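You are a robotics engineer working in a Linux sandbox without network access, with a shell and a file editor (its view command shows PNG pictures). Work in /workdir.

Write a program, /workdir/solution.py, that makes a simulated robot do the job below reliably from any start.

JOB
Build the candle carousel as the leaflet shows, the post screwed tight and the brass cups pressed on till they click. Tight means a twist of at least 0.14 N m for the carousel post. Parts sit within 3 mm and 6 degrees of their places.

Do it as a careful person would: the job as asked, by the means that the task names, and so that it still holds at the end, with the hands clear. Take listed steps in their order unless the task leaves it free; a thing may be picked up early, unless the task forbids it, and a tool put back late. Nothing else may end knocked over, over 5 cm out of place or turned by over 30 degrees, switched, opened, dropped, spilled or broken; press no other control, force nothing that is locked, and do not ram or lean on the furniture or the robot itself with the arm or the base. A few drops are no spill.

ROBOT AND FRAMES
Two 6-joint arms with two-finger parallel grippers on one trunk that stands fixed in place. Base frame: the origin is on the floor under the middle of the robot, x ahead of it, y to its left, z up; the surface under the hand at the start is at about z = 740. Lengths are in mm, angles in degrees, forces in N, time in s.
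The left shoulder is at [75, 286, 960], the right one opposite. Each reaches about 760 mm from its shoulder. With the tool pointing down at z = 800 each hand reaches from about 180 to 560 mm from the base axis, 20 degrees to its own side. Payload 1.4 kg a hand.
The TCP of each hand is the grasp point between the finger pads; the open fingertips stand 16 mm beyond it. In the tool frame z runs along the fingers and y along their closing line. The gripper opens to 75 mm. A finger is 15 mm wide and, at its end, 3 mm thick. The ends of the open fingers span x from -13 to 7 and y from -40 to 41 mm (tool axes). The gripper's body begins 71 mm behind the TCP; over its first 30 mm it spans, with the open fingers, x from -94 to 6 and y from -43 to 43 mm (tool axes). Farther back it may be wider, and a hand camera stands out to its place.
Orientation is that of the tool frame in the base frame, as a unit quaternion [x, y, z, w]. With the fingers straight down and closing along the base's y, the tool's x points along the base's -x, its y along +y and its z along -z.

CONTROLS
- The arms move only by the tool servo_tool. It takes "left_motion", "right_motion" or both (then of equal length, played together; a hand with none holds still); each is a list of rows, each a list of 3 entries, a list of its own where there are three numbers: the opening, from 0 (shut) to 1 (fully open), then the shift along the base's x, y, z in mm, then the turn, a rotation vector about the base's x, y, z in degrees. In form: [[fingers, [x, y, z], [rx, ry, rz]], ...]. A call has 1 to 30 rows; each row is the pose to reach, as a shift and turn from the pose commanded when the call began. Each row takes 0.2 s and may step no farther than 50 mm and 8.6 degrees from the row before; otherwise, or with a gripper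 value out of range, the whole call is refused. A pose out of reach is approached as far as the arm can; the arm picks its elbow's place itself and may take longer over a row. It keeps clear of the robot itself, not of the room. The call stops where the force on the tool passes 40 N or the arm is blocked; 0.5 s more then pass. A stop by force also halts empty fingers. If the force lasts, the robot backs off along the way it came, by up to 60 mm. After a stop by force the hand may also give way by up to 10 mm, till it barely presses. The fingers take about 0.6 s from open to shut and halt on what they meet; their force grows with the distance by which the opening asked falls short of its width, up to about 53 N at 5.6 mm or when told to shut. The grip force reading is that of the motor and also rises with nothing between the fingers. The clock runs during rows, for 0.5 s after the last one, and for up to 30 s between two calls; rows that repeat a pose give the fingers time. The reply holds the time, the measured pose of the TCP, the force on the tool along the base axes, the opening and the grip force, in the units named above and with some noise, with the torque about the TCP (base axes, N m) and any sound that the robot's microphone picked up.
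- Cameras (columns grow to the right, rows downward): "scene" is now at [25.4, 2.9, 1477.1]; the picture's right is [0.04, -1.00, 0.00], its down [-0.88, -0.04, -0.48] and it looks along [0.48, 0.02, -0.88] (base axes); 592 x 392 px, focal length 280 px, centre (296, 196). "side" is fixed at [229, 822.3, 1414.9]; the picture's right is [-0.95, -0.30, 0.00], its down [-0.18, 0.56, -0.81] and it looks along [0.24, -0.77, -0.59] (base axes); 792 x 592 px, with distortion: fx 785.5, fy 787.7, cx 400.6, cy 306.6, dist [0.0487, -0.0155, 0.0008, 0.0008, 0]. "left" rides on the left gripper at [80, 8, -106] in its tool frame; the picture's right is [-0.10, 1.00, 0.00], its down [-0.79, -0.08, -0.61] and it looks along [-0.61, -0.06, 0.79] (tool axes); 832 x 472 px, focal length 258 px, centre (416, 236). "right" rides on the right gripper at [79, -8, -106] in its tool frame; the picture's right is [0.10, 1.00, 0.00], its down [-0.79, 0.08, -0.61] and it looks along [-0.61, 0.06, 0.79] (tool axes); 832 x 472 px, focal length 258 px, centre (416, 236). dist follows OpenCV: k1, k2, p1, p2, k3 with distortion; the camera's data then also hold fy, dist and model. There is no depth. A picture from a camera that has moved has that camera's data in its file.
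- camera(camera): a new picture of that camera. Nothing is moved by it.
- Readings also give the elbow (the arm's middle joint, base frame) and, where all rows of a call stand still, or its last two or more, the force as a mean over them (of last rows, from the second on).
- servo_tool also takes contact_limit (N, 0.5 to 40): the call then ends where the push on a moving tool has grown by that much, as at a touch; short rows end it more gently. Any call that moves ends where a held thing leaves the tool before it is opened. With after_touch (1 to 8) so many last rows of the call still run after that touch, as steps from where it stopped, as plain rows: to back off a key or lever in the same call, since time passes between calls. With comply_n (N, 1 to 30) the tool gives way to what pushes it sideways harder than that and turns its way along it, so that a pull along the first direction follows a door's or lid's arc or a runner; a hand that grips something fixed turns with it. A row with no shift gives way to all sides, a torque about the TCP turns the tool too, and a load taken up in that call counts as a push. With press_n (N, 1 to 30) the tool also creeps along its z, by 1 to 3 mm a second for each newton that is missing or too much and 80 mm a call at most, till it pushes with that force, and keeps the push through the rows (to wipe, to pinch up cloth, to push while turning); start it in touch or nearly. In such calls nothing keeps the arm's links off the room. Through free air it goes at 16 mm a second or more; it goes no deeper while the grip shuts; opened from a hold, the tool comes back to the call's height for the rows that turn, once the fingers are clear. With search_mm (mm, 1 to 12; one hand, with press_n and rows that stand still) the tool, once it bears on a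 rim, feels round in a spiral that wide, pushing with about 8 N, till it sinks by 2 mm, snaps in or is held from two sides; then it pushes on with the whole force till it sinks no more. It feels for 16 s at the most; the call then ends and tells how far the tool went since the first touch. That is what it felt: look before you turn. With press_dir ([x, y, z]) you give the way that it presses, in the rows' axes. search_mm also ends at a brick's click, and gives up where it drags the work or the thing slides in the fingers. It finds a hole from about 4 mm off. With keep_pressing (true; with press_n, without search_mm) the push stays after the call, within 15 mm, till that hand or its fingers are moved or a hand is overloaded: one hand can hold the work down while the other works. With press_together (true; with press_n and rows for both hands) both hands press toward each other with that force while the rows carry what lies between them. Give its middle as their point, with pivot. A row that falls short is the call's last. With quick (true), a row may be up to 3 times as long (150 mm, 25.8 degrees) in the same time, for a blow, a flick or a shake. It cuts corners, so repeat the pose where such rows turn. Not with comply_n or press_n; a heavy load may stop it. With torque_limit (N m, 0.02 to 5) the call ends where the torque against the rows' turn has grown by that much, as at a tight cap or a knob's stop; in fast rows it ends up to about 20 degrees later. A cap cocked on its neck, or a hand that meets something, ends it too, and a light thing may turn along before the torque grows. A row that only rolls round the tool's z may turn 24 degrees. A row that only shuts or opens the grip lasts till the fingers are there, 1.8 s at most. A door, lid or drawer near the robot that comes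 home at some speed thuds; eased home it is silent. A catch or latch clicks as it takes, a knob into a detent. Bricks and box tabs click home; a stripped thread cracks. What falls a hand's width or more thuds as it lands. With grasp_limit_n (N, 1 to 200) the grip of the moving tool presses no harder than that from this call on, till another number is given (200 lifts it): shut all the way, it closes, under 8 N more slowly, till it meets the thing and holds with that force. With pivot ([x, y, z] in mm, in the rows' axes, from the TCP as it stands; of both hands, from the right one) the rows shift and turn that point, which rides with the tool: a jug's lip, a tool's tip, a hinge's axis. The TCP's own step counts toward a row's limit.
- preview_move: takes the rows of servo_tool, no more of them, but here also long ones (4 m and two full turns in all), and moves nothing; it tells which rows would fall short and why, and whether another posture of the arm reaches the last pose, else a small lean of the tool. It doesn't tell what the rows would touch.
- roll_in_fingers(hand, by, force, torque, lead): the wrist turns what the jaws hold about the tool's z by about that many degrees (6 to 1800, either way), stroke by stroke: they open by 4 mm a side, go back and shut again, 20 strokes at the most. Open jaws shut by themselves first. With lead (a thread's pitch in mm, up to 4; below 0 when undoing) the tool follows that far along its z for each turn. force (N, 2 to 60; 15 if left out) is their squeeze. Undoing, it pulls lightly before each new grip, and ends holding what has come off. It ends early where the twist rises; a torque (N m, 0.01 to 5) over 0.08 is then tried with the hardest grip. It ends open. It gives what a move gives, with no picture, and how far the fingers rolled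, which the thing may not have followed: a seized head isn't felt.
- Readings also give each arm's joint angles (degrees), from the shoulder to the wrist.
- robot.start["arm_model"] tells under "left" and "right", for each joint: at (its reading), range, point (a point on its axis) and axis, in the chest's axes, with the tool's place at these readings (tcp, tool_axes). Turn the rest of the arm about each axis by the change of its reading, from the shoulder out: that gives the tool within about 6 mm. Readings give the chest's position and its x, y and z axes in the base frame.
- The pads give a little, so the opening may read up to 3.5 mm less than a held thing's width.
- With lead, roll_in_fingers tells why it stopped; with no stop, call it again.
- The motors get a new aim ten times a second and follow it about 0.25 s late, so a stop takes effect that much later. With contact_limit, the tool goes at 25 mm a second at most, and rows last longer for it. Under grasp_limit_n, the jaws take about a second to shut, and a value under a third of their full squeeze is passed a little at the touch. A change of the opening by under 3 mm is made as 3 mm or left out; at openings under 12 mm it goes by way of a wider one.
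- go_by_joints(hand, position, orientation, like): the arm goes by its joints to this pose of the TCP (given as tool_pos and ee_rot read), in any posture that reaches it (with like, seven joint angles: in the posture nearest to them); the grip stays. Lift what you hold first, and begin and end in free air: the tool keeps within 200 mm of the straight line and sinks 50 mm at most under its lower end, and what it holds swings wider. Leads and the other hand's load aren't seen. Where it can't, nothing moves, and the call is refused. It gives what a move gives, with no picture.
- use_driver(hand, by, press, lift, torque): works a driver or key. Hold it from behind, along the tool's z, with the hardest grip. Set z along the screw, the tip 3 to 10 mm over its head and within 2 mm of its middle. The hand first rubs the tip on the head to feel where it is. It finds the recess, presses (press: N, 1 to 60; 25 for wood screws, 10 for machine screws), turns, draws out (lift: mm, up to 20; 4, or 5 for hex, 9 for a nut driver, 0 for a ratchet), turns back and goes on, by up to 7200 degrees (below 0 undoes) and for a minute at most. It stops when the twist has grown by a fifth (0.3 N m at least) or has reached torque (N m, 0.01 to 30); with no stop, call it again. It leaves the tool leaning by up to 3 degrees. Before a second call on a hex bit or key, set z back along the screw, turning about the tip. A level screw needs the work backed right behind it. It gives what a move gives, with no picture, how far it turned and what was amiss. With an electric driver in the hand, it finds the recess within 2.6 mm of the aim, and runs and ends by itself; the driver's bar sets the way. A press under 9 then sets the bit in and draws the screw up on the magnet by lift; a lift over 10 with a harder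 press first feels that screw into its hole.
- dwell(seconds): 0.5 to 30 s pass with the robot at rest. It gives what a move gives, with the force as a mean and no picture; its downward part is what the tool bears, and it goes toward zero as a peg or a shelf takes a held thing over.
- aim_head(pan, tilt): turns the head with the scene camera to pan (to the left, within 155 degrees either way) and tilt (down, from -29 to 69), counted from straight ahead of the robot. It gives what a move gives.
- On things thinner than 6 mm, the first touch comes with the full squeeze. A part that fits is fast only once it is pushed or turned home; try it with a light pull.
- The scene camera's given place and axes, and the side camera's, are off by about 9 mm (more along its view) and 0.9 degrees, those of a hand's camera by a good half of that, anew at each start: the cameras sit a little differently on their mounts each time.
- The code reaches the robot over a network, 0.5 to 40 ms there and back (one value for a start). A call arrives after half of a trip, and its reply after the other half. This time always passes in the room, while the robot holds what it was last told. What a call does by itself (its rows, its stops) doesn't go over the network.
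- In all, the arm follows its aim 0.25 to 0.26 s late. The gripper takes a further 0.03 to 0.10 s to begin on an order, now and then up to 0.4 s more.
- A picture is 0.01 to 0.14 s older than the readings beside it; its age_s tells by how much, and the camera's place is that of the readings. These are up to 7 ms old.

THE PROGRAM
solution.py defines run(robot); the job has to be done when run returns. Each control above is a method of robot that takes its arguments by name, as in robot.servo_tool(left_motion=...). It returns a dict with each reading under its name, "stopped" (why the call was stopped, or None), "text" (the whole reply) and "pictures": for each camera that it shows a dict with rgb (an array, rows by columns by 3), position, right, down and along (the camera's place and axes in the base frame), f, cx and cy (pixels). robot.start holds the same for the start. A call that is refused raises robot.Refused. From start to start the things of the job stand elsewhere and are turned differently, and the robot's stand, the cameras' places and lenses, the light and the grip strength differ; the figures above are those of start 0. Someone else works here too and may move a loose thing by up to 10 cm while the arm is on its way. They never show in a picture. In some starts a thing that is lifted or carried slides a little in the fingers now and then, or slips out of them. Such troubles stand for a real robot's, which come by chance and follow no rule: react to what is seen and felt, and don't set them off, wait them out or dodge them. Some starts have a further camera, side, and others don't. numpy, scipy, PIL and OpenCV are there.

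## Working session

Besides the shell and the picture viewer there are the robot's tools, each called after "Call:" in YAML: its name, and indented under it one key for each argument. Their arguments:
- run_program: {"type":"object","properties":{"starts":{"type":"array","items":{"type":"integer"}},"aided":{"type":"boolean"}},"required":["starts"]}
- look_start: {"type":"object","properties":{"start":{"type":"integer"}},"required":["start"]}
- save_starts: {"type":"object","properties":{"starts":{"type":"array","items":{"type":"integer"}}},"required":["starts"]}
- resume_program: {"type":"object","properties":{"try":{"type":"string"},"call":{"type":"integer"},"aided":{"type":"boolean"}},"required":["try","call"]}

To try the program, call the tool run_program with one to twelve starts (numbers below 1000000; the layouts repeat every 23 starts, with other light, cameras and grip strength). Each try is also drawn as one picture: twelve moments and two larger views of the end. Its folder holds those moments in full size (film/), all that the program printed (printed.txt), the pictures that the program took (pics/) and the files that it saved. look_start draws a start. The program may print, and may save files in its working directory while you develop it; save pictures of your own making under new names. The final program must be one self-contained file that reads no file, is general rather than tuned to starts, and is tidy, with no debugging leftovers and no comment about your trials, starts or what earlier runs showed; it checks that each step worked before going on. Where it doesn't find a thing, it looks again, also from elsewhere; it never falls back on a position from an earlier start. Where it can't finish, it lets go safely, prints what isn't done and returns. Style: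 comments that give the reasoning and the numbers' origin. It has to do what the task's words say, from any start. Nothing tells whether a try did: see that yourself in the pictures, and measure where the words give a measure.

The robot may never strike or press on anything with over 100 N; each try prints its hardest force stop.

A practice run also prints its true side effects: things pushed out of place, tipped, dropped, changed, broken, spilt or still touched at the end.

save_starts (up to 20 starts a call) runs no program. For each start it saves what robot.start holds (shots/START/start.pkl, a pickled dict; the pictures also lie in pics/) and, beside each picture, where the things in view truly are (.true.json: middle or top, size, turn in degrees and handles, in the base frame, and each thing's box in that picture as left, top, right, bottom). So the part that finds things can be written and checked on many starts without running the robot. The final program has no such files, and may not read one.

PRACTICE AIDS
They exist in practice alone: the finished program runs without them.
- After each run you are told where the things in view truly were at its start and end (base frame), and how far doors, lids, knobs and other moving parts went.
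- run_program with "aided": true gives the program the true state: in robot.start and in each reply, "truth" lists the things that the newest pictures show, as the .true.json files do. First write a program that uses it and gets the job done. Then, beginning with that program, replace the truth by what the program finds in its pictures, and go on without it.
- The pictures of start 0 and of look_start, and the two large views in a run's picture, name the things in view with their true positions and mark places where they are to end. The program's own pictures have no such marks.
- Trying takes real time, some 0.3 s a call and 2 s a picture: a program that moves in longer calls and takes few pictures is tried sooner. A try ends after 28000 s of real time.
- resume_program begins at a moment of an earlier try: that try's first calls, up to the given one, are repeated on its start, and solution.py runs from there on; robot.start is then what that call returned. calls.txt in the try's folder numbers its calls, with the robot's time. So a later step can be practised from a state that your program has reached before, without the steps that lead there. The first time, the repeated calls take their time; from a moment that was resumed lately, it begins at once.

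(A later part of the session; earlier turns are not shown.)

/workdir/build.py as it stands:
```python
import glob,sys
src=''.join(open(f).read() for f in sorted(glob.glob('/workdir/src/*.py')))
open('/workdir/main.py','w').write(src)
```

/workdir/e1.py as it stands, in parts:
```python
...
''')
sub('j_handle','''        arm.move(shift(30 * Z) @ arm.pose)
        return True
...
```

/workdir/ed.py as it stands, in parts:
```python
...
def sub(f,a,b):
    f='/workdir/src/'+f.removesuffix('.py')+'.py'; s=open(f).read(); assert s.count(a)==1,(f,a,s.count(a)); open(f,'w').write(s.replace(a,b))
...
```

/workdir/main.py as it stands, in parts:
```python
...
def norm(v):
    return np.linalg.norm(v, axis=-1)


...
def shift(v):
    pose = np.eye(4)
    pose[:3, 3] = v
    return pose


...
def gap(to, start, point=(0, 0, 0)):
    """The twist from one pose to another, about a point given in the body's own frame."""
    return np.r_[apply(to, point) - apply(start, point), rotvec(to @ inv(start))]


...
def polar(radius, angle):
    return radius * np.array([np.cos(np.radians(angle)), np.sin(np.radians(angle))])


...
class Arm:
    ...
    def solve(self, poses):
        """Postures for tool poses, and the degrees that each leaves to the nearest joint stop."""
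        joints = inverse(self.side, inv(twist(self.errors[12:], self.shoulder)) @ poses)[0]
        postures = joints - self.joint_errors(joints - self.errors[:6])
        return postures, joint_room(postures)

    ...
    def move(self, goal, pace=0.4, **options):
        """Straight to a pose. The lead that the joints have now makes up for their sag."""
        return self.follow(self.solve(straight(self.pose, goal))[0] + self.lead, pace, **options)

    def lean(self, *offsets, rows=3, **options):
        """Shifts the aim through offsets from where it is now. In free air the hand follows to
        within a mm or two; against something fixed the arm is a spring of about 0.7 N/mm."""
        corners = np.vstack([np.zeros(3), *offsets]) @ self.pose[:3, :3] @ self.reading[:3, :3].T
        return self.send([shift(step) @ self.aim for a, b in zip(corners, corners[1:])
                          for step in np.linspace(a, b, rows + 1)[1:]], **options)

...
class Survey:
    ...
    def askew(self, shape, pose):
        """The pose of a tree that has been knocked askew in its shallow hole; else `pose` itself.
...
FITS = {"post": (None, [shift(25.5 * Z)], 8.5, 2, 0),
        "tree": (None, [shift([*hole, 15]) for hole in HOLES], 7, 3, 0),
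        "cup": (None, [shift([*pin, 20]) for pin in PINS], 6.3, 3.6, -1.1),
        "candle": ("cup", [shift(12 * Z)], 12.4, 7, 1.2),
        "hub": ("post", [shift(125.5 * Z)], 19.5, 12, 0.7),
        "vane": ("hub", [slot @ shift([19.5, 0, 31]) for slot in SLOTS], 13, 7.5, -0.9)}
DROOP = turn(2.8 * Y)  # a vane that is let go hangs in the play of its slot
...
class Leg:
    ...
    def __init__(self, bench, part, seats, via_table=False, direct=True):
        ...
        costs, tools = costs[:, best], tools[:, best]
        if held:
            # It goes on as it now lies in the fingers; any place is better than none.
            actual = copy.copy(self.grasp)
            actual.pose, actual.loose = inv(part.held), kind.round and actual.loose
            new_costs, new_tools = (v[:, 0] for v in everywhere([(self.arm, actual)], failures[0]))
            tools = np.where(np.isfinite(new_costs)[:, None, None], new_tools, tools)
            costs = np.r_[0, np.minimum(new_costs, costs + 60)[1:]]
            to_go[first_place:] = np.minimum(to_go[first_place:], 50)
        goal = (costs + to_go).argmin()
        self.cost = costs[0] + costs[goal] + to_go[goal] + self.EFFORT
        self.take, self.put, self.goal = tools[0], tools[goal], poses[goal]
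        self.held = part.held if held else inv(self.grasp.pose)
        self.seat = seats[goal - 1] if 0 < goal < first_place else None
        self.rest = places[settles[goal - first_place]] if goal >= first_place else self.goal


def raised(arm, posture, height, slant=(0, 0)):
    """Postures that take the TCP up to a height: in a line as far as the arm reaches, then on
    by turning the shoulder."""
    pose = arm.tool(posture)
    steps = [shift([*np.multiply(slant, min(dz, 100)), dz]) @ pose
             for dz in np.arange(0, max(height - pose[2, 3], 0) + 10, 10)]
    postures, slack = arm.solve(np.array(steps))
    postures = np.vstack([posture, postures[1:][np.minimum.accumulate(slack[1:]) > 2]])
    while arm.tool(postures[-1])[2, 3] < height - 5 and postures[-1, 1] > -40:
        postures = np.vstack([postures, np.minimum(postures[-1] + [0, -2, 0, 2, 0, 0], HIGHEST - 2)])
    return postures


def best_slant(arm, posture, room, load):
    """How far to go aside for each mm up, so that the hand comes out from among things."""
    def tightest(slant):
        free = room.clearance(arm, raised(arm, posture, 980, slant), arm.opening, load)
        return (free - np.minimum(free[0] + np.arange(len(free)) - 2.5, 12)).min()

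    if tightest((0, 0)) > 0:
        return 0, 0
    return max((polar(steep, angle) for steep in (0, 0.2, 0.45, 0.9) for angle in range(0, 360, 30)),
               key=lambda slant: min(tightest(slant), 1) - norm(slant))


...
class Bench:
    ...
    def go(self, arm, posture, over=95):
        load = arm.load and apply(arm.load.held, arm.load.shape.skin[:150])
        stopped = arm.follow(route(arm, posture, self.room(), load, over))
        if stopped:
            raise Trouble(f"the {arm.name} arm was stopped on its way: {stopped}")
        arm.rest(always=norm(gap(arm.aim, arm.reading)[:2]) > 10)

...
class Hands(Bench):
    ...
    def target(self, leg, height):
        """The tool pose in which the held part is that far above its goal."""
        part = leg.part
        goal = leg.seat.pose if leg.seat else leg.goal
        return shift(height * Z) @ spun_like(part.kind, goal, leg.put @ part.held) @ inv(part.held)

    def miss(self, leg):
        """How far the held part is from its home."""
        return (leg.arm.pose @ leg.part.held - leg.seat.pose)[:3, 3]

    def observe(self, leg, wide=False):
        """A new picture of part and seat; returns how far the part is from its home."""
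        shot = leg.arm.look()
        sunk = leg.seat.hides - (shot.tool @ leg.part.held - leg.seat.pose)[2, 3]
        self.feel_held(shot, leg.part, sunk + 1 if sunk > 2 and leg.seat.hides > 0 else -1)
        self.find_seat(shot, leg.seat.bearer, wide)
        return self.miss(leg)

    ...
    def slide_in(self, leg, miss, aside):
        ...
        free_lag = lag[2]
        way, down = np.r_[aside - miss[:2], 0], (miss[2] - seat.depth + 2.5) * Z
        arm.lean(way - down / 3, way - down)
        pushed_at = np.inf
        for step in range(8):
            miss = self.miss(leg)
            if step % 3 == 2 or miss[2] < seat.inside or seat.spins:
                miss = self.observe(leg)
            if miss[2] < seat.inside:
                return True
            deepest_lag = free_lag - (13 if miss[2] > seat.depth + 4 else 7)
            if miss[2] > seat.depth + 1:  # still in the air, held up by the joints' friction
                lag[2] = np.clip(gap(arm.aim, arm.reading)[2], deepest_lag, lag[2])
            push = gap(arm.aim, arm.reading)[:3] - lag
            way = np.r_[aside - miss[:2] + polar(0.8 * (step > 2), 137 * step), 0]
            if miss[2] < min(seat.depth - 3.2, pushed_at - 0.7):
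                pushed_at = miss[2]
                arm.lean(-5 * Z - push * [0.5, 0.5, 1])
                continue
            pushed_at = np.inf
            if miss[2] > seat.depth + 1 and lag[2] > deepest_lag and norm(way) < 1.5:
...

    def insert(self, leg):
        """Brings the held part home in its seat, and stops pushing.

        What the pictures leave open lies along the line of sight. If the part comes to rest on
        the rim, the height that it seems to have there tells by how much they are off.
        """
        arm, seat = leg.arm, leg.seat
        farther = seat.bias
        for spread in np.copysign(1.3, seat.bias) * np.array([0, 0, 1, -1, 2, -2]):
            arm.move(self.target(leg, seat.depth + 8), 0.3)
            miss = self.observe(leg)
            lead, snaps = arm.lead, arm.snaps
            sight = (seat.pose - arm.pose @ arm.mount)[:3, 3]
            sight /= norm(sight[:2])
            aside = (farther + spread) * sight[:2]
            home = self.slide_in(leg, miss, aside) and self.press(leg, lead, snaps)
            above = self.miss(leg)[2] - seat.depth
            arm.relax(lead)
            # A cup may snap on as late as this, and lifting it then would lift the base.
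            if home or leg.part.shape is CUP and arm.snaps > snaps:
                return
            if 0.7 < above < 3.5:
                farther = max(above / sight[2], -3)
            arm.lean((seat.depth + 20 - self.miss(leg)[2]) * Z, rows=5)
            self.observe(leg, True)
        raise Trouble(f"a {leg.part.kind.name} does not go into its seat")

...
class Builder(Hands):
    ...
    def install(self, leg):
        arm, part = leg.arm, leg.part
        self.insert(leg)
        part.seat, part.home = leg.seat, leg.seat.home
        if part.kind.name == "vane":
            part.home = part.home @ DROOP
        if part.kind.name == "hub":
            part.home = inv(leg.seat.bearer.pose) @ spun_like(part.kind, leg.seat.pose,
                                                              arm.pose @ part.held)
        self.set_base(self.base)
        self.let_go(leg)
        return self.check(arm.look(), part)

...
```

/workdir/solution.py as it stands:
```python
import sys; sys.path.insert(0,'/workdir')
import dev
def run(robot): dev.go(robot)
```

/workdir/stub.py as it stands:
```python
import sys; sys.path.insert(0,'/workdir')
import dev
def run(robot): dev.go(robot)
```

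```bash
cd /workdir; cat ed.py; cat > e.py <<'EOF'
from ed import *
sub('j_handle','''        """How far the held part is from its home."""
        return (leg.arm.pose @ leg.part.held - leg.seat.pose)[:3, 3]
''','''        """How far the foot of the held part is from its home."""
        foot = leg.part.shape.corners[:, 2].min() * Z
        return gap(leg.arm.pose @ leg.part.held, leg.seat.pose, foot)[:3]
''')
sub('j_handle','''            if miss[2] < seat.inside:
                return True
            deepest_lag''','''            if miss[2] < seat.inside:
                return True
            if seat.spins and abs(gap(arm.pose @ leg.part.held, seat.pose)[5]) > 6:
                return False
            deepest_lag''')
sub('j_handle','''    def insert(self, leg):
        """Brings the held part home in its seat, and stops pushing.
''','''    def line_up(self, leg):
        """Holds the part just over its seat; returns how far it is from its home."""
        height = leg.seat.depth + 8
        leg.arm.move(self.target(leg, height), 0.3)
        miss = self.observe(leg)
        if norm(miss[:2]) > 4:
            leg.arm.lean(0.8 * (height * Z - miss))
            miss = self.observe(leg)
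        return miss

    def insert(self, leg):
        """Brings the held part home and stops pushing; False if the seat has got out of reach.
''')
sub('j_handle','''            arm.move(self.target(leg, seat.depth + 8), 0.3)
            miss = self.observe(leg)
            lead, snaps''','''            if arm.solve(self.target(leg, 0))[1] < -3:
                return False
            miss = self.line_up(leg)
            lead, snaps''')
sub('j_handle','''and arm.snaps > snaps:
                return
''','''and arm.snaps > snaps:
                return True
''')
sub('k_job','''        self.insert(leg)
        part.seat''','''        if not self.insert(leg):
            return False
        part.seat''')
sub('g_world','7, 3, 0),','7, 3, -0.2),')
sub('g_world','6.3, 3.6, -1.1)','6.3, 3.6, -1.35)')
sub('g_world','12.4, 7, 1.2)','12.4, 7, 1.3)')
sub('g_world','13, 7.5, -0.9)','13, 7.5, -1.6)')
sub('i_bench','norm(gap(arm.aim, arm.reading)[:2]) > 10)','norm(gap(arm.aim, arm.reading)[:2]) > 20)')
sub('h_plan','''    steps = [shift([*np.multiply(slant, min(dz, 100)), dz]) @ pose
             for dz in''','''    steps = [shift([*np.multiply(slant, min(dz, 90 / max(norm(slant), 0.9))), dz]) @ pose
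             for dz in''')
sub('h_plan','''    return max((polar(steep, angle) for steep in (0, 0.2, 0.45, 0.9) for angle in range(0, 360, 30)),
''','''    return max((polar(aside, angle) for aside in (0, 0.2, 0.45, 0.9, 1.8)
                for angle in range(0, 360, 30)),
''')
sub('h_plan','''            to_go[first_place:] = np.minimum(to_go[first_place:], 50)
''','''            to_go[first_place:] = np.minimum(to_go[first_place:], 50)
            # After a failure chance has a say, so that the same goal isn't tried for ever.
            to_go += failures[0] * np.random.default_rng(int(failures[0])).random(len(to_go))
''')
EOF
python e.py; python build.py; python -c "import main"; cat ts.py
```

```text
"development only: small editing helpers"
def sub(f,a,b):
    f='/workdir/src/'+f.removesuffix('.py')+'.py'; s=open(f).read(); assert s.count(a)==1,(f,a,s.count(a)); open(f,'w').write(s.replace(a,b))
def between(f,a,b,new):
    f='/workdir/src/'+f.removesuffix('.py')+'.py'; s=open(f).read(); assert s.count(a)==1,(f,a,s.count(a)); i=s.index(a); j=s.index(b,i+1) if b else len(s); open(f,'w').write(s[:i]+new+s[j:])
"development only: short trace: python ts.py RUN START.. ; shows only what is out of the ordinary"
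import sys,re
for k in sys.argv[2:]:
    out=[]
    for l in open(f'runs/{int(sys.argv[1]):03d}_start{k}/trace.txt'):
        w=l.split(); tries=l.count('[ ')-('screw' in l or 'chk [ ' in l)*l.count('chk [ ') ; tries=len(re.findall(r' \[ -?\d+\.\d,',l))
        if w[1] in('stock',): out.append('%s:stock%s'%(w[0],''.join(re.findall(r" [a-z]{2}[1-9]|\(.*?\)",l)))); continue
        if w[1] in('screw','turn','TROUBLE'): out.append(w[0]+':'+re.sub(r'\s+',' ',' '.join(w[1:]))[:60]) if w[1]!='turn' or abs(float(w[2])-float(w[-1]))>15 else 0; continue
        t=re.search('TROUBLE (.*)|LOOSE|REPLAN',l); n=len(re.findall(r"\d,-?\d+\.\d(?: |$|')",l))
        if t or tries>1 or int(w[3])>=(48 if w[1]=='vane' else 19): out.append('%s:%s%s%s%s%s%s'%(w[0],w[1][:2],w[2],w[3],w[4][0],'x%d'%tries if tries>1 else '',' !'+(t.group(1) or t.group(0))[:40] if t else ''))
    print(k,' | '.join(out))
```

```bash
cd /workdir; cat > e.py <<'EOF'
from ed import *
sub('j_handle','''            if seat.spins and abs(gap(arm.pose @ leg.part.held, seat.pose)[5]) > 6:
                return False
''','''            askew = gap(arm.pose @ leg.part.held, seat.pose)[3:]
            if seat.spins and (abs(askew[2]) > 6 or norm(askew[:2]) > 8):
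                return False  # a vane turns the hub, or turns in the fingers, as it meets the rim
''')
EOF
python e.py; python build.py; python -c "import main"; cp stub.py solution.py; ls drop.txt stop.txt only.txt 2>&1; df -h /workdir | tail -1; du -sh runs
```

```text
ls: cannot access 'drop.txt': No such file or directory
ls: cannot access 'stop.txt': No such file or directory
ls: cannot access 'only.txt': No such file or directory
/dev/vda        252G  4.9G   77G   6% /
3.2G	runs
```

Call:
run_program:
  starts: [79,80,58,59,60,63,65,66,67,68]

```text
start 79: the program ran to its end; ended at 2091 s after 1239 calls; force stops 0; side effects: none; picture: runs/046_start79/film.png
truly, at the start (base frame, mm): carousel base middle [450.0, 95.0, 757.0], turned -90.0 degrees; red taper candle middle [587.0, -118.0, 785.0], turned -95.0 degrees; wax fir tree middle [303.0, -164.0, 768.0], turned 60.0 degrees; red taper candle middle [583.0, -163.0, 785.0], turned -95.0 degrees; wax fir tree middle [274.0, 185.0, 768.0], turned 54.0 degrees; red taper candle middle [579.0, -207.0, 785.0], turned -95.0 degrees; wax fir tree middle [593.0, -50.0, 768.0], turned -60.0 degrees; red taper candle middle [575.0, -252.0, 785.0], turned -95.0 degrees; wax fir tree middle [398.0, -238.0, 768.0], turned 153.0 degrees; rotor hub middle [289.0, 298.0, 755.0], turned -179.0 degrees; rotor vane middle [355.0, 425.0, 750.0], turned 131.0 degrees; rotor vane middle [619.0, 175.0, 750.0], turned -99.0 degrees; rotor vane middle [664.0, 410.0, 750.0], turned 149.0 degrees; rotor vane middle [299.0, 39.0, 750.0], turned -70.0 degrees; rotor vane middle [452.0, 286.0, 747.0], turned -13.0 degrees; rotor vane middle [546.0, 278.0, 764.0], turned -90.0 degrees
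truly, at the end (base frame, mm): carousel base middle [448.0, 104.0, 757.0], turned -93.0 degrees; red taper candle middle [525.0, 100.0, 811.0], turned -70.0 degrees; wax fir tree middle [488.0, 141.0, 783.0], turned 10.0 degrees; red taper candle middle [452.0, 181.0, 811.0], turned -59.0 degrees; wax fir tree middle [408.0, 68.0, 783.0], turned 15.0 degrees; red taper candle middle [370.0, 108.0, 811.0], turned -92.0 degrees; wax fir tree middle [483.0, 64.0, 783.0], turned -86.0 degrees; red taper candle middle [444.0, 26.0, 811.0], turned -126.0 degrees; wax fir tree middle [412.0, 144.0, 783.0], turned -42.0 degrees; rotor hub middle [448.0, 104.0, 903.0], turned 26.0 degrees; rotor vane middle [394.0, 139.0, 918.0], turned 146.0 degrees; rotor vane middle [505.0, 132.0, 918.0], turned 26.0 degrees; rotor vane middle [452.0, 168.0, 918.0], turned 86.0 degrees; rotor vane middle [501.0, 68.0, 918.0], turned -34.0 degrees; rotor vane middle [443.0, 40.0, 918.0], turned -94.0 degrees; rotor vane middle [390.0, 76.0, 918.0], turned -154.0 degrees
Trouble: a tree slipped out of the left hand
Trouble: a vane slipped out of the left hand
built [1, 4, 4, 4, 1, 6]

start 80: the program ran to its end; ended at 2036 s after 1284 calls; force stops 0; side effects: none; picture: runs/046_start80/film.png
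truly, at the start (base frame, mm): carousel base middle [500.0, -55.0, 757.0], turned -90.0 degrees; red taper candle middle [521.0, -263.0, 785.0], turned -99.0 degrees; wax fir tree middle [654.0, 2.0, 768.0], turned 20.0 degrees; red taper candle middle [514.0, -308.0, 785.0], turned -99.0 degrees; wax fir tree middle [474.0, -191.0, 768.0], turned -39.0 degrees; red taper candle middle [508.0, -352.0, 785.0], turned -99.0 degrees; wax fir tree middle [349.0, -136.0, 768.0], turned -54.0 degrees; red taper candle middle [501.0, -397.0, 785.0], turned -99.0 degrees; wax fir tree middle [388.0, -249.0, 768.0], turned -140.0 degrees; rotor hub middle [378.0, 235.0, 755.0], turned 19.0 degrees; rotor vane middle [336.0, 70.0, 750.0], turned -10.0 degrees; rotor vane middle [492.0, 270.0, 750.0], turned -12.0 degrees; rotor vane middle [677.0, 321.0, 750.0], turned 51.0 degrees; rotor vane middle [484.0, 128.0, 764.0], turned -90.0 degrees; rotor vane middle [634.0, 116.0, 750.0], turned 7.0 degrees; rotor vane middle [328.0, -38.0, 750.0], turned -77.0 degrees
truly, at the end (base frame, mm): carousel base middle [468.0, -59.0, 757.0], turned -88.0 degrees; red taper candle middle [471.0, -137.0, 811.0], turned -120.0 degrees; wax fir tree middle [504.0, -20.0, 783.0], turned -14.0 degrees; red taper candle middle [390.0, -62.0, 811.0], turned -59.0 degrees; wax fir tree middle [508.0, -96.0, 783.0], turned 155.0 degrees; red taper candle middle [465.0, 19.0, 811.0], turned -12.0 degrees; wax fir tree middle [430.0, -99.0, 783.0], turned -119.0 degrees; red taper candle middle [546.0, -57.0, 811.0], turned -51.0 degrees; wax fir tree middle [428.0, -23.0, 783.0], turned -67.0 degrees; rotor hub middle [468.0, -59.0, 903.0], turned -35.0 degrees; rotor vane middle [473.0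, 5.0, 918.0], turned 85.0 degrees; rotor vane middle [410.0, -86.0, 918.0], turned -155.0 degrees; rotor vane middle [415.0, -22.0, 918.0], turned 145.0 degrees; rotor vane middle [520.0, -96.0, 918.0], turned -35.0 degrees; rotor vane middle [462.0, -123.0, 918.0], turned -95.0 degrees; rotor vane middle [526.0, -32.0, 918.0], turned 25.0 degrees
Trouble: a tree does not go into its seat
Trouble: a tree does not go into its seat
built [1, 4, 4, 4, 1, 6]

start 58: the program ran to its end; ended at 2226 s after 1401 calls; force stops 0; side effects: none; picture: runs/046_start58/film.png
truly, at the start (base frame, mm): carousel base middle [451.0, 151.0, 757.0], turned -90.0 degrees; red taper candle middle [520.0, -44.0, 785.0], turned -91.0 degrees; wax fir tree middle [355.0, -105.0, 768.0], turned -17.0 degrees; red taper candle middle [518.0, -89.0, 785.0], turned -91.0 degrees; wax fir tree middle [299.0, -191.0, 768.0], turned 126.0 degrees; red taper candle middle [517.0, -134.0, 785.0], turned -91.0 degrees; wax fir tree middle [448.0, -92.0, 768.0], turned -100.0 degrees; red taper candle middle [516.0, -179.0, 785.0], turned -91.0 degrees; wax fir tree middle [456.0, -160.0, 768.0], turned -89.0 degrees; rotor hub middle [611.0, 260.0, 755.0], turned -23.0 degrees; rotor vane middle [448.0, 432.0, 764.0], turned 93.0 degrees; rotor vane middle [319.0, 280.0, 750.0], turned -179.0 degrees; rotor vane middle [633.0, 460.0, 750.0], turned 100.0 degrees; rotor vane middle [328.0, 476.0, 750.0], turned 160.0 degrees; rotor vane middle [510.0, 317.0, 764.0], turned -87.0 degrees; rotor vane middle [527.0, 456.0, 750.0], turned 169.0 degrees
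truly, at the end (base frame, mm): carousel base middle [452.0, 151.0, 757.0], turned -89.0 degrees; red taper candle middle [374.0, 150.0, 811.0], turned -100.0 degrees; wax fir tree middle [414.0, 113.0, 783.0], turned -148.0 degrees; red taper candle middle [453.0, 73.0, 811.0], turned -133.0 degrees; wax fir tree middle [490.0, 113.0, 783.0], turned 92.0 degrees; red taper candle middle [529.0, 152.0, 811.0], turned -45.0 degrees; wax fir tree middle [413.0, 189.0, 783.0], turned 33.0 degrees; red taper candle middle [451.0, 229.0, 811.0], turned -15.0 degrees; wax fir tree middle [489.0, 189.0, 783.0], turned -28.0 degrees; rotor hub middle [452.0, 151.0, 903.0], turned 146.0 degrees; rotor vane middle [394.0, 123.0, 918.0], turned -154.0 degrees; rotor vane middle [457.0, 215.0, 918.0], turned 86.0 degrees; rotor vane middle [447.0, 87.0, 918.0], turned -94.0 degrees; rotor vane middle [509.0, 178.0, 918.0], turned 26.0 degrees; rotor vane middle [399.0, 187.0, 918.0], turned 146.0 degrees; rotor vane middle [505.0, 115.0, 918.0], turned -34.0 degrees
Trouble: a tree is not where it was
Trouble: a tree does not go into its seat
Trouble: the rack came along with a vane
Trouble: something keeps the fingers from a vane
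built [1, 4, 4, 4, 1, 6]

start 59: the program ran to its end; ended at 1669 s after 1050 calls; force stops 0; side effects: none; picture: runs/046_start59/film.png
truly, at the start (base frame, mm): carousel base middle [450.0, -105.0, 757.0], turned -90.0 degrees; red taper candle middle [560.0, -305.0, 785.0], turned -90.0 degrees; wax fir tree middle [290.0, -139.0, 768.0], turned 147.0 degrees; red taper candle middle [560.0, -350.0, 785.0], turned -90.0 degrees; wax fir tree middle [652.0, -401.0, 768.0], turned -53.0 degrees; red taper candle middle [560.0, -395.0, 785.0], turned -90.0 degrees; wax fir tree middle [507.0, -335.0, 768.0], turned -90.0 degrees; red taper candle middle [561.0, -440.0, 785.0], turned -90.0 degrees; wax fir tree middle [405.0, -423.0, 768.0], turned 137.0 degrees; rotor hub middle [278.0, -64.0, 755.0], turned -70.0 degrees; rotor vane middle [455.0, 204.0, 764.0], turned 90.0 degrees; rotor vane middle [511.0, 204.0, 764.0], turned 90.0 degrees; rotor vane middle [567.0, 204.0, 764.0], turned 90.0 degrees; rotor vane middle [556.0, 42.0, 750.0], turned 147.0 degrees; rotor vane middle [355.0, 44.0, 750.0], turned -170.0 degrees; rotor vane middle [635.0, 241.0, 750.0], turned 69.0 degrees
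truly, at the end (base frame, mm): carousel base middle [451.0, -105.0, 757.0], turned -90.0 degrees; red taper candle middle [373.0, -105.0, 811.0], turned -4.0 degrees; wax fir tree middle [412.0, -67.0, 783.0], turned -162.0 degrees; red taper candle middle [529.0, -104.0, 811.0], turned 5.0 degrees; wax fir tree middle [490.0, -142.0, 783.0], turned -135.0 degrees; red taper candle middle [450.0, -26.0, 811.0], turned -2.0 degrees; wax fir tree middle [489.0, -66.0, 783.0], turned -101.0 degrees; red taper candle middle [452.0, -183.0, 811.0], turned -7.0 degrees; wax fir tree middle [413.0, -143.0, 783.0], turned 77.0 degrees; rotor hub middle [451.0, -105.0, 903.0], turned -81.0 degrees; rotor vane middle [441.0, -42.0, 918.0], turned 99.0 degrees; rotor vane middle [511.0, -128.0, 918.0], turned -21.0 degrees; rotor vane middle [401.0, -145.0, 918.0], turned -141.0 degrees; rotor vane middle [391.0, -82.0, 918.0], turned 159.0 degrees; rotor vane middle [501.0, -65.0, 918.0], turned 39.0 degrees; rotor vane middle [461.0, -168.0, 918.0], turned -81.0 degrees
Trouble: a tree does not go into its seat
built [1, 4, 4, 4, 1, 6]

start 60: the program ran to its end; ended at 1840 s after 1070 calls; force stops 0; side effects: none; picture: runs/046_start60/film.png
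truly, at the start (base frame, mm): carousel base middle [443.0, 47.0, 757.0], turned -89.0 degrees; red taper candle middle [565.0, -156.0, 785.0], turned -93.0 degrees; wax fir tree middle [404.0, 192.0, 768.0], turned -3.0 degrees; red taper candle middle [563.0, -201.0, 785.0], turned -93.0 degrees; wax fir tree middle [642.0, -126.0, 768.0], turned 159.0 degrees; red taper candle middle [561.0, -246.0, 785.0], turned -93.0 degrees; wax fir tree middle [389.0, -133.0, 768.0], turned 36.0 degrees; red taper candle middle [559.0, -291.0, 785.0], turned -93.0 degrees; wax fir tree middle [325.0, -196.0, 768.0], turned 9.0 degrees; rotor hub middle [340.0, 210.0, 755.0], turned -90.0 degrees; rotor vane middle [289.0, 96.0, 750.0], turned 76.0 degrees; rotor vane middle [460.0, 369.0, 750.0], turned 171.0 degrees; rotor vane middle [629.0, 334.0, 750.0], turned -67.0 degrees; rotor vane middle [558.0, 194.0, 750.0], turned -156.0 degrees; rotor vane middle [465.0, 241.0, 764.0], turned -96.0 degrees; rotor vane middle [313.0, 306.0, 750.0], turned -157.0 degrees
truly, at the end (base frame, mm): carousel base middle [444.0, 46.0, 757.0], turned -85.0 degrees; red taper candle middle [366.0, 39.0, 811.0], turned -134.0 degrees; wax fir tree middle [409.0, 5.0, 783.0], turned -60.0 degrees; red taper candle middle [521.0, 53.0, 811.0], turned -42.0 degrees; wax fir tree middle [478.0, 88.0, 783.0], turned 8.0 degrees; red taper candle middle [437.0, 124.0, 811.0], turned -21.0 degrees; wax fir tree middle [402.0, 81.0, 783.0], turned 54.0 degrees; red taper candle middle [450.0, -31.0, 811.0], turned -118.0 degrees; wax fir tree middle [485.0, 12.0, 783.0], turned -99.0 degrees; rotor hub middle [443.0, 46.0, 903.0], turned 99.0 degrees; rotor vane middle [433.0, 110.0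, 918.0], turned 99.0 degrees; rotor vane middle [504.0, 24.0, 918.0], turned -21.0 degrees; rotor vane middle [454.0, -17.0, 918.0], turned -81.0 degrees; rotor vane middle [383.0, 69.0, 918.0], turned 159.0 degrees; rotor vane middle [394.0, 6.0, 918.0], turned -141.0 degrees; rotor vane middle [493.0, 87.0, 918.0], turned 39.0 degrees
Trouble: a tree is not where it was
built [1, 4, 4, 4, 1, 6]

start 63: the program ran to its end; ended at 1589 s after 983 calls; force stops 0; side effects: none; picture: runs/046_start63/film.png
truly, at the start (base frame, mm): carousel base middle [500.0, 45.0, 757.0], turned -90.0 degrees; red taper candle middle [557.0, -148.0, 785.0], turned -83.0 degrees; wax fir tree middle [727.0, -244.0, 768.0], turned -174.0 degrees; red taper candle middle [562.0, -193.0, 785.0], turned -83.0 degrees; wax fir tree middle [367.0, -233.0, 768.0], turned 21.0 degrees; red taper candle middle [567.0, -238.0, 785.0], turned -83.0 degrees; wax fir tree middle [673.0, 0.0, 768.0], turned -168.0 degrees; red taper candle middle [572.0, -282.0, 785.0], turned -83.0 degrees; wax fir tree middle [433.0, -108.0, 768.0], turned -131.0 degrees; rotor hub middle [318.0, 215.0, 755.0], turned 23.0 degrees; rotor vane middle [484.0, 346.0, 764.0], turned 90.0 degrees; rotor vane middle [540.0, 346.0, 764.0], turned 90.0 degrees; rotor vane middle [687.0, 357.0, 750.0], turned -82.0 degrees; rotor vane middle [352.0, 327.0, 750.0], turned 103.0 degrees; rotor vane middle [540.0, 228.0, 764.0], turned -90.0 degrees; rotor vane middle [631.0, 191.0, 750.0], turned 174.0 degrees
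truly, at the end (base frame, mm): carousel base middle [459.0, 44.0, 757.0], turned -87.0 degrees; red taper candle middle [455.0, 122.0, 811.0], turned -42.0 degrees; wax fir tree middle [499.0, 8.0, 783.0], turned 53.0 degrees; red taper candle middle [537.0, 49.0, 811.0], turned -27.0 degrees; wax fir tree middle [423.0, 4.0, 783.0], turned -61.0 degrees; red taper candle middle [381.0, 40.0, 811.0], turned -87.0 degrees; wax fir tree middle [495.0, 85.0, 783.0], turned -12.0 degrees; red taper candle middle [463.0, -34.0, 811.0], turned 3.0 degrees; wax fir tree middle [419.0, 81.0, 783.0], turned 5.0 degrees; rotor hub middle [459.0, 44.0, 903.0], turned 26.0 degrees; rotor vane middle [512.0, 9.0, 918.0], turned -34.0 degrees; rotor vane middle [455.0, -20.0, 918.0], turned -94.0 degrees; rotor vane middle [401.0, 16.0, 918.0], turned -154.0 degrees; rotor vane middle [405.0, 80.0, 918.0], turned 146.0 degrees; rotor vane middle [516.0, 72.0, 918.0], turned 26.0 degrees; rotor vane middle [463.0, 108.0, 918.0], turned 86.0 degrees
built [1, 4, 4, 4, 1, 6]

start 65: the program ran to its end; ended at 1599 s after 993 calls; force stops 0; side effects: none; picture: runs/046_start65/film.png
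truly, at the start (base frame, mm): carousel base middle [280.0, 38.0, 757.0], turned 91.0 degrees; red taper candle middle [466.0, -218.0, 785.0], turned -93.0 degrees; wax fir tree middle [280.0, -293.0, 768.0], turned 1.0 degrees; red taper candle middle [463.0, -263.0, 785.0], turned -93.0 degrees; wax fir tree middle [519.0, -59.0, 768.0], turned 10.0 degrees; red taper candle middle [460.0, -308.0, 785.0], turned -93.0 degrees; wax fir tree middle [532.0, -206.0, 768.0], turned 99.0 degrees; red taper candle middle [458.0, -353.0, 785.0], turned -93.0 degrees; wax fir tree middle [530.0, -268.0, 768.0], turned -80.0 degrees; rotor hub middle [438.0, -54.0, 755.0], turned -178.0 degrees; rotor vane middle [516.0, 65.0, 750.0], turned -31.0 degrees; rotor vane middle [440.0, 335.0, 750.0], turned 31.0 degrees; rotor vane middle [692.0, 258.0, 750.0], turned 17.0 degrees; rotor vane middle [245.0, 267.0, 750.0], turned 115.0 degrees; rotor vane middle [421.0, 174.0, 764.0], turned -92.0 degrees; rotor vane middle [510.0, 158.0, 750.0], turned 0.0 degrees
truly, at the end (base frame, mm): carousel base middle [313.0, 42.0, 757.0], turned 94.0 degrees; red taper candle middle [391.0, 47.0, 811.0], turned -102.0 degrees; wax fir tree middle [354.0, 6.0, 783.0], turned 55.0 degrees; red taper candle middle [319.0, -36.0, 811.0], turned -111.0 degrees; wax fir tree middle [277.0, 1.0, 783.0], turned 24.0 degrees; red taper candle middle [235.0, 36.0, 811.0], turned -17.0 degrees; wax fir tree middle [349.0, 83.0, 783.0], turned 29.0 degrees; red taper candle middle [308.0, 119.0, 811.0], turned 21.0 degrees; wax fir tree middle [273.0, 77.0, 783.0], turned 21.0 degrees; rotor hub middle [313.0, 42.0, 903.0], turned -90.0 degrees; rotor vane middle [314.0, -22.0, 918.0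], turned -90.0 degrees; rotor vane middle [313.0, 106.0, 918.0], turned 90.0 degrees; rotor vane middle [258.0, 9.0, 918.0], turned -150.0 degrees; rotor vane middle [369.0, 10.0, 918.0], turned -30.0 degrees; rotor vane middle [369.0, 74.0, 918.0], turned 30.0 degrees; rotor vane middle [258.0, 74.0, 918.0], turned 150.0 degrees
Trouble: the left arm was stopped on its way: out of reach
built [1, 4, 4, 4, 1, 6]

start 66: the program ran to its end; ended at 1655 s after 981 calls; force stops 0; side effects: none; picture: runs/046_start66/film.png
truly, at the start (base frame, mm): carousel base middle [402.0, -45.0, 757.0], turned -93.0 degrees; red taper candle middle [389.0, -232.0, 785.0], turned -89.0 degrees; wax fir tree middle [543.0, -144.0, 768.0], turned -175.0 degrees; red taper candle middle [389.0, -277.0, 785.0], turned -89.0 degrees; wax fir tree middle [481.0, -335.0, 768.0], turned -92.0 degrees; red taper candle middle [390.0, -322.0, 785.0], turned -89.0 degrees; wax fir tree middle [224.0, -256.0, 768.0], turned -127.0 degrees; red taper candle middle [390.0, -367.0, 785.0], turned -89.0 degrees; wax fir tree middle [327.0, -341.0, 768.0], turned 132.0 degrees; rotor hub middle [250.0, 242.0, 755.0], turned -158.0 degrees; rotor vane middle [241.0, 52.0, 750.0], turned -99.0 degrees; rotor vane middle [468.0, 271.0, 764.0], turned 82.0 degrees; rotor vane middle [523.0, 263.0, 764.0], turned 82.0 degrees; rotor vane middle [328.0, 274.0, 750.0], turned 75.0 degrees; rotor vane middle [346.0, 99.0, 750.0], turned 156.0 degrees; rotor vane middle [506.0, 147.0, 764.0], turned -98.0 degrees
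truly, at the end (base frame, mm): carousel base middle [402.0, -45.0, 757.0], turned -93.0 degrees; red taper candle middle [406.0, 33.0, 811.0], turned -91.0 degrees; wax fir tree middle [362.0, -82.0, 783.0], turned -166.0 degrees; red taper candle middle [325.0, -41.0, 811.0], turned -42.0 degrees; wax fir tree middle [366.0, -4.0, 783.0], turned 3.0 degrees; red taper candle middle [480.0, -49.0, 811.0], turned -1.0 degrees; wax fir tree middle [442.0, -8.0, 783.0], turned -84.0 degrees; red taper candle middle [399.0, -123.0, 811.0], turned -14.0 degrees; wax fir tree middle [439.0, -85.0, 783.0], turned -118.0 degrees; rotor hub middle [402.0, -45.0, 903.0], turned 79.0 degrees; rotor vane middle [451.0, -87.0, 918.0], turned -41.0 degrees; rotor vane middle [415.0, 18.0, 918.0], turned 79.0 degrees; rotor vane middle [342.0, -66.0, 918.0], turned -161.0 degrees; rotor vane middle [463.0, -24.0, 918.0], turned 19.0 degrees; rotor vane middle [391.0, -108.0, 918.0], turned -101.0 degrees; rotor vane middle [354.0, -3.0, 918.0], turned 139.0 degrees
Trouble: the rack came along with a vane
Trouble: the rack came along with a vane
built [1, 4, 4, 4, 1, 6]

start 67: the program ran to its end; ended at 1538 s after 978 calls; force stops 0; side effects: none; picture: runs/046_start67/film.png
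truly, at the start (base frame, mm): carousel base middle [500.0, 45.0, 757.0], turned -90.0 degrees; red taper candle middle [473.0, -114.0, 785.0], turned -80.0 degrees; wax fir tree middle [674.0, 28.0, 768.0], turned 152.0 degrees; red taper candle middle [481.0, -159.0, 785.0], turned -80.0 degrees; wax fir tree middle [561.0, -146.0, 768.0], turned 13.0 degrees; red taper candle middle [488.0, -203.0, 785.0], turned -80.0 degrees; wax fir tree middle [394.0, -185.0, 768.0], turned -116.0 degrees; red taper candle middle [496.0, -247.0, 785.0], turned -80.0 degrees; wax fir tree middle [309.0, -296.0, 768.0], turned -12.0 degrees; rotor hub middle [362.0, 229.0, 755.0], turned 48.0 degrees; rotor vane middle [484.0, 346.0, 764.0], turned 90.0 degrees; rotor vane middle [540.0, 346.0, 764.0], turned 90.0 degrees; rotor vane middle [660.0, 402.0, 750.0], turned 21.0 degrees; rotor vane middle [484.0, 228.0, 764.0], turned -90.0 degrees; rotor vane middle [632.0, 205.0, 750.0], turned -16.0 degrees; rotor vane middle [369.0, 341.0, 750.0], turned 105.0 degrees
truly, at the end (base frame, mm): carousel base middle [465.0, 46.0, 757.0], turned -86.0 degrees; red taper candle middle [471.0, -32.0, 811.0], turned -107.0 degrees; wax fir tree middle [501.0, 87.0, 783.0], turned -74.0 degrees; red taper candle middle [387.0, 39.0, 811.0], turned -65.0 degrees; wax fir tree middle [423.0, 81.0, 783.0], turned 172.0 degrees; red taper candle middle [459.0, 123.0, 811.0], turned -12.0 degrees; wax fir tree middle [505.0, 10.0, 783.0], turned 81.0 degrees; red taper candle middle [543.0, 52.0, 811.0], turned -29.0 degrees; wax fir tree middle [429.0, 5.0, 783.0], turned -90.0 degrees; rotor hub middle [465.0, 46.0, 903.0], turned 30.0 degrees; rotor vane middle [409.0, 78.0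, 918.0], turned 150.0 degrees; rotor vane middle [465.0, -18.0, 918.0], turned -90.0 degrees; rotor vane middle [465.0, 110.0, 918.0], turned 90.0 degrees; rotor vane middle [520.0, 14.0, 918.0], turned -30.0 degrees; rotor vane middle [521.0, 77.0, 918.0], turned 30.0 degrees; rotor vane middle [409.0, 14.0, 918.0], turned -150.0 degrees
built [1, 4, 4, 4, 1, 6]

start 68: the program ran to its end; ended at 2085 s after 1182 calls; force stops 0; side effects: none; picture: runs/046_start68/film.png
truly, at the start (base frame, mm): carousel base middle [410.0, -27.0, 757.0], turned -92.0 degrees; red taper candle middle [534.0, -192.0, 785.0], turned -89.0 degrees; wax fir tree middle [384.0, -331.0, 768.0], turned -95.0 degrees; red taper candle middle [534.0, -237.0, 785.0], turned -89.0 degrees; wax fir tree middle [613.0, -85.0, 768.0], turned 157.0 degrees; red taper candle middle [535.0, -282.0, 785.0], turned -89.0 degrees; wax fir tree middle [242.0, -99.0, 768.0], turned -25.0 degrees; red taper candle middle [535.0, -327.0, 785.0], turned -89.0 degrees; wax fir tree middle [309.0, -344.0, 768.0], turned -164.0 degrees; rotor hub middle [297.0, 159.0, 755.0], turned 159.0 degrees; rotor vane middle [433.0, 305.0, 764.0], turned 90.0 degrees; rotor vane middle [436.0, 129.0, 750.0], turned -161.0 degrees; rotor vane middle [545.0, 306.0, 764.0], turned 90.0 degrees; rotor vane middle [299.0, 343.0, 750.0], turned 82.0 degrees; rotor vane middle [691.0, 261.0, 750.0], turned -40.0 degrees; rotor vane middle [545.0, 188.0, 764.0], turned -90.0 degrees
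truly, at the end (base frame, mm): carousel base middle [410.0, -27.0, 757.0], turned -92.0 degrees; red taper candle middle [412.0, 51.0, 811.0], turned -96.0 degrees; wax fir tree middle [447.0, -66.0, 783.0], turned -83.0 degrees; red taper candle middle [408.0, -105.0, 811.0], turned -119.0 degrees; wax fir tree middle [449.0, 10.0, 783.0], turned 142.0 degrees; red taper candle middle [488.0, -29.0, 811.0], turned -12.0 degrees; wax fir tree middle [371.0, -65.0, 783.0], turned -40.0 degrees; red taper candle middle [332.0, -25.0, 811.0], turned 21.0 degrees; wax fir tree middle [372.0, 12.0, 783.0], turned -67.0 degrees; rotor hub middle [409.0, -27.0, 903.0], turned -39.0 degrees; rotor vane middle [349.0, -50.0, 918.0], turned -159.0 degrees; rotor vane middle [469.0, -5.0, 918.0], turned 21.0 degrees; rotor vane middle [459.0, -68.0, 918.0], turned -39.0 degrees; rotor vane middle [399.0, -91.0, 918.0], turned -99.0 degrees; rotor vane middle [420.0, 36.0, 918.0], turned 81.0 degrees; rotor vane middle [360.0, 13.0, 918.0], turned 141.0 degrees
Trouble: a tree is not where it was
Trouble: a cup slipped out of the left hand
Trouble: the fingers closed to 0.0 mm on a vane
built [1, 4, 4, 4, 1, 6]
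```

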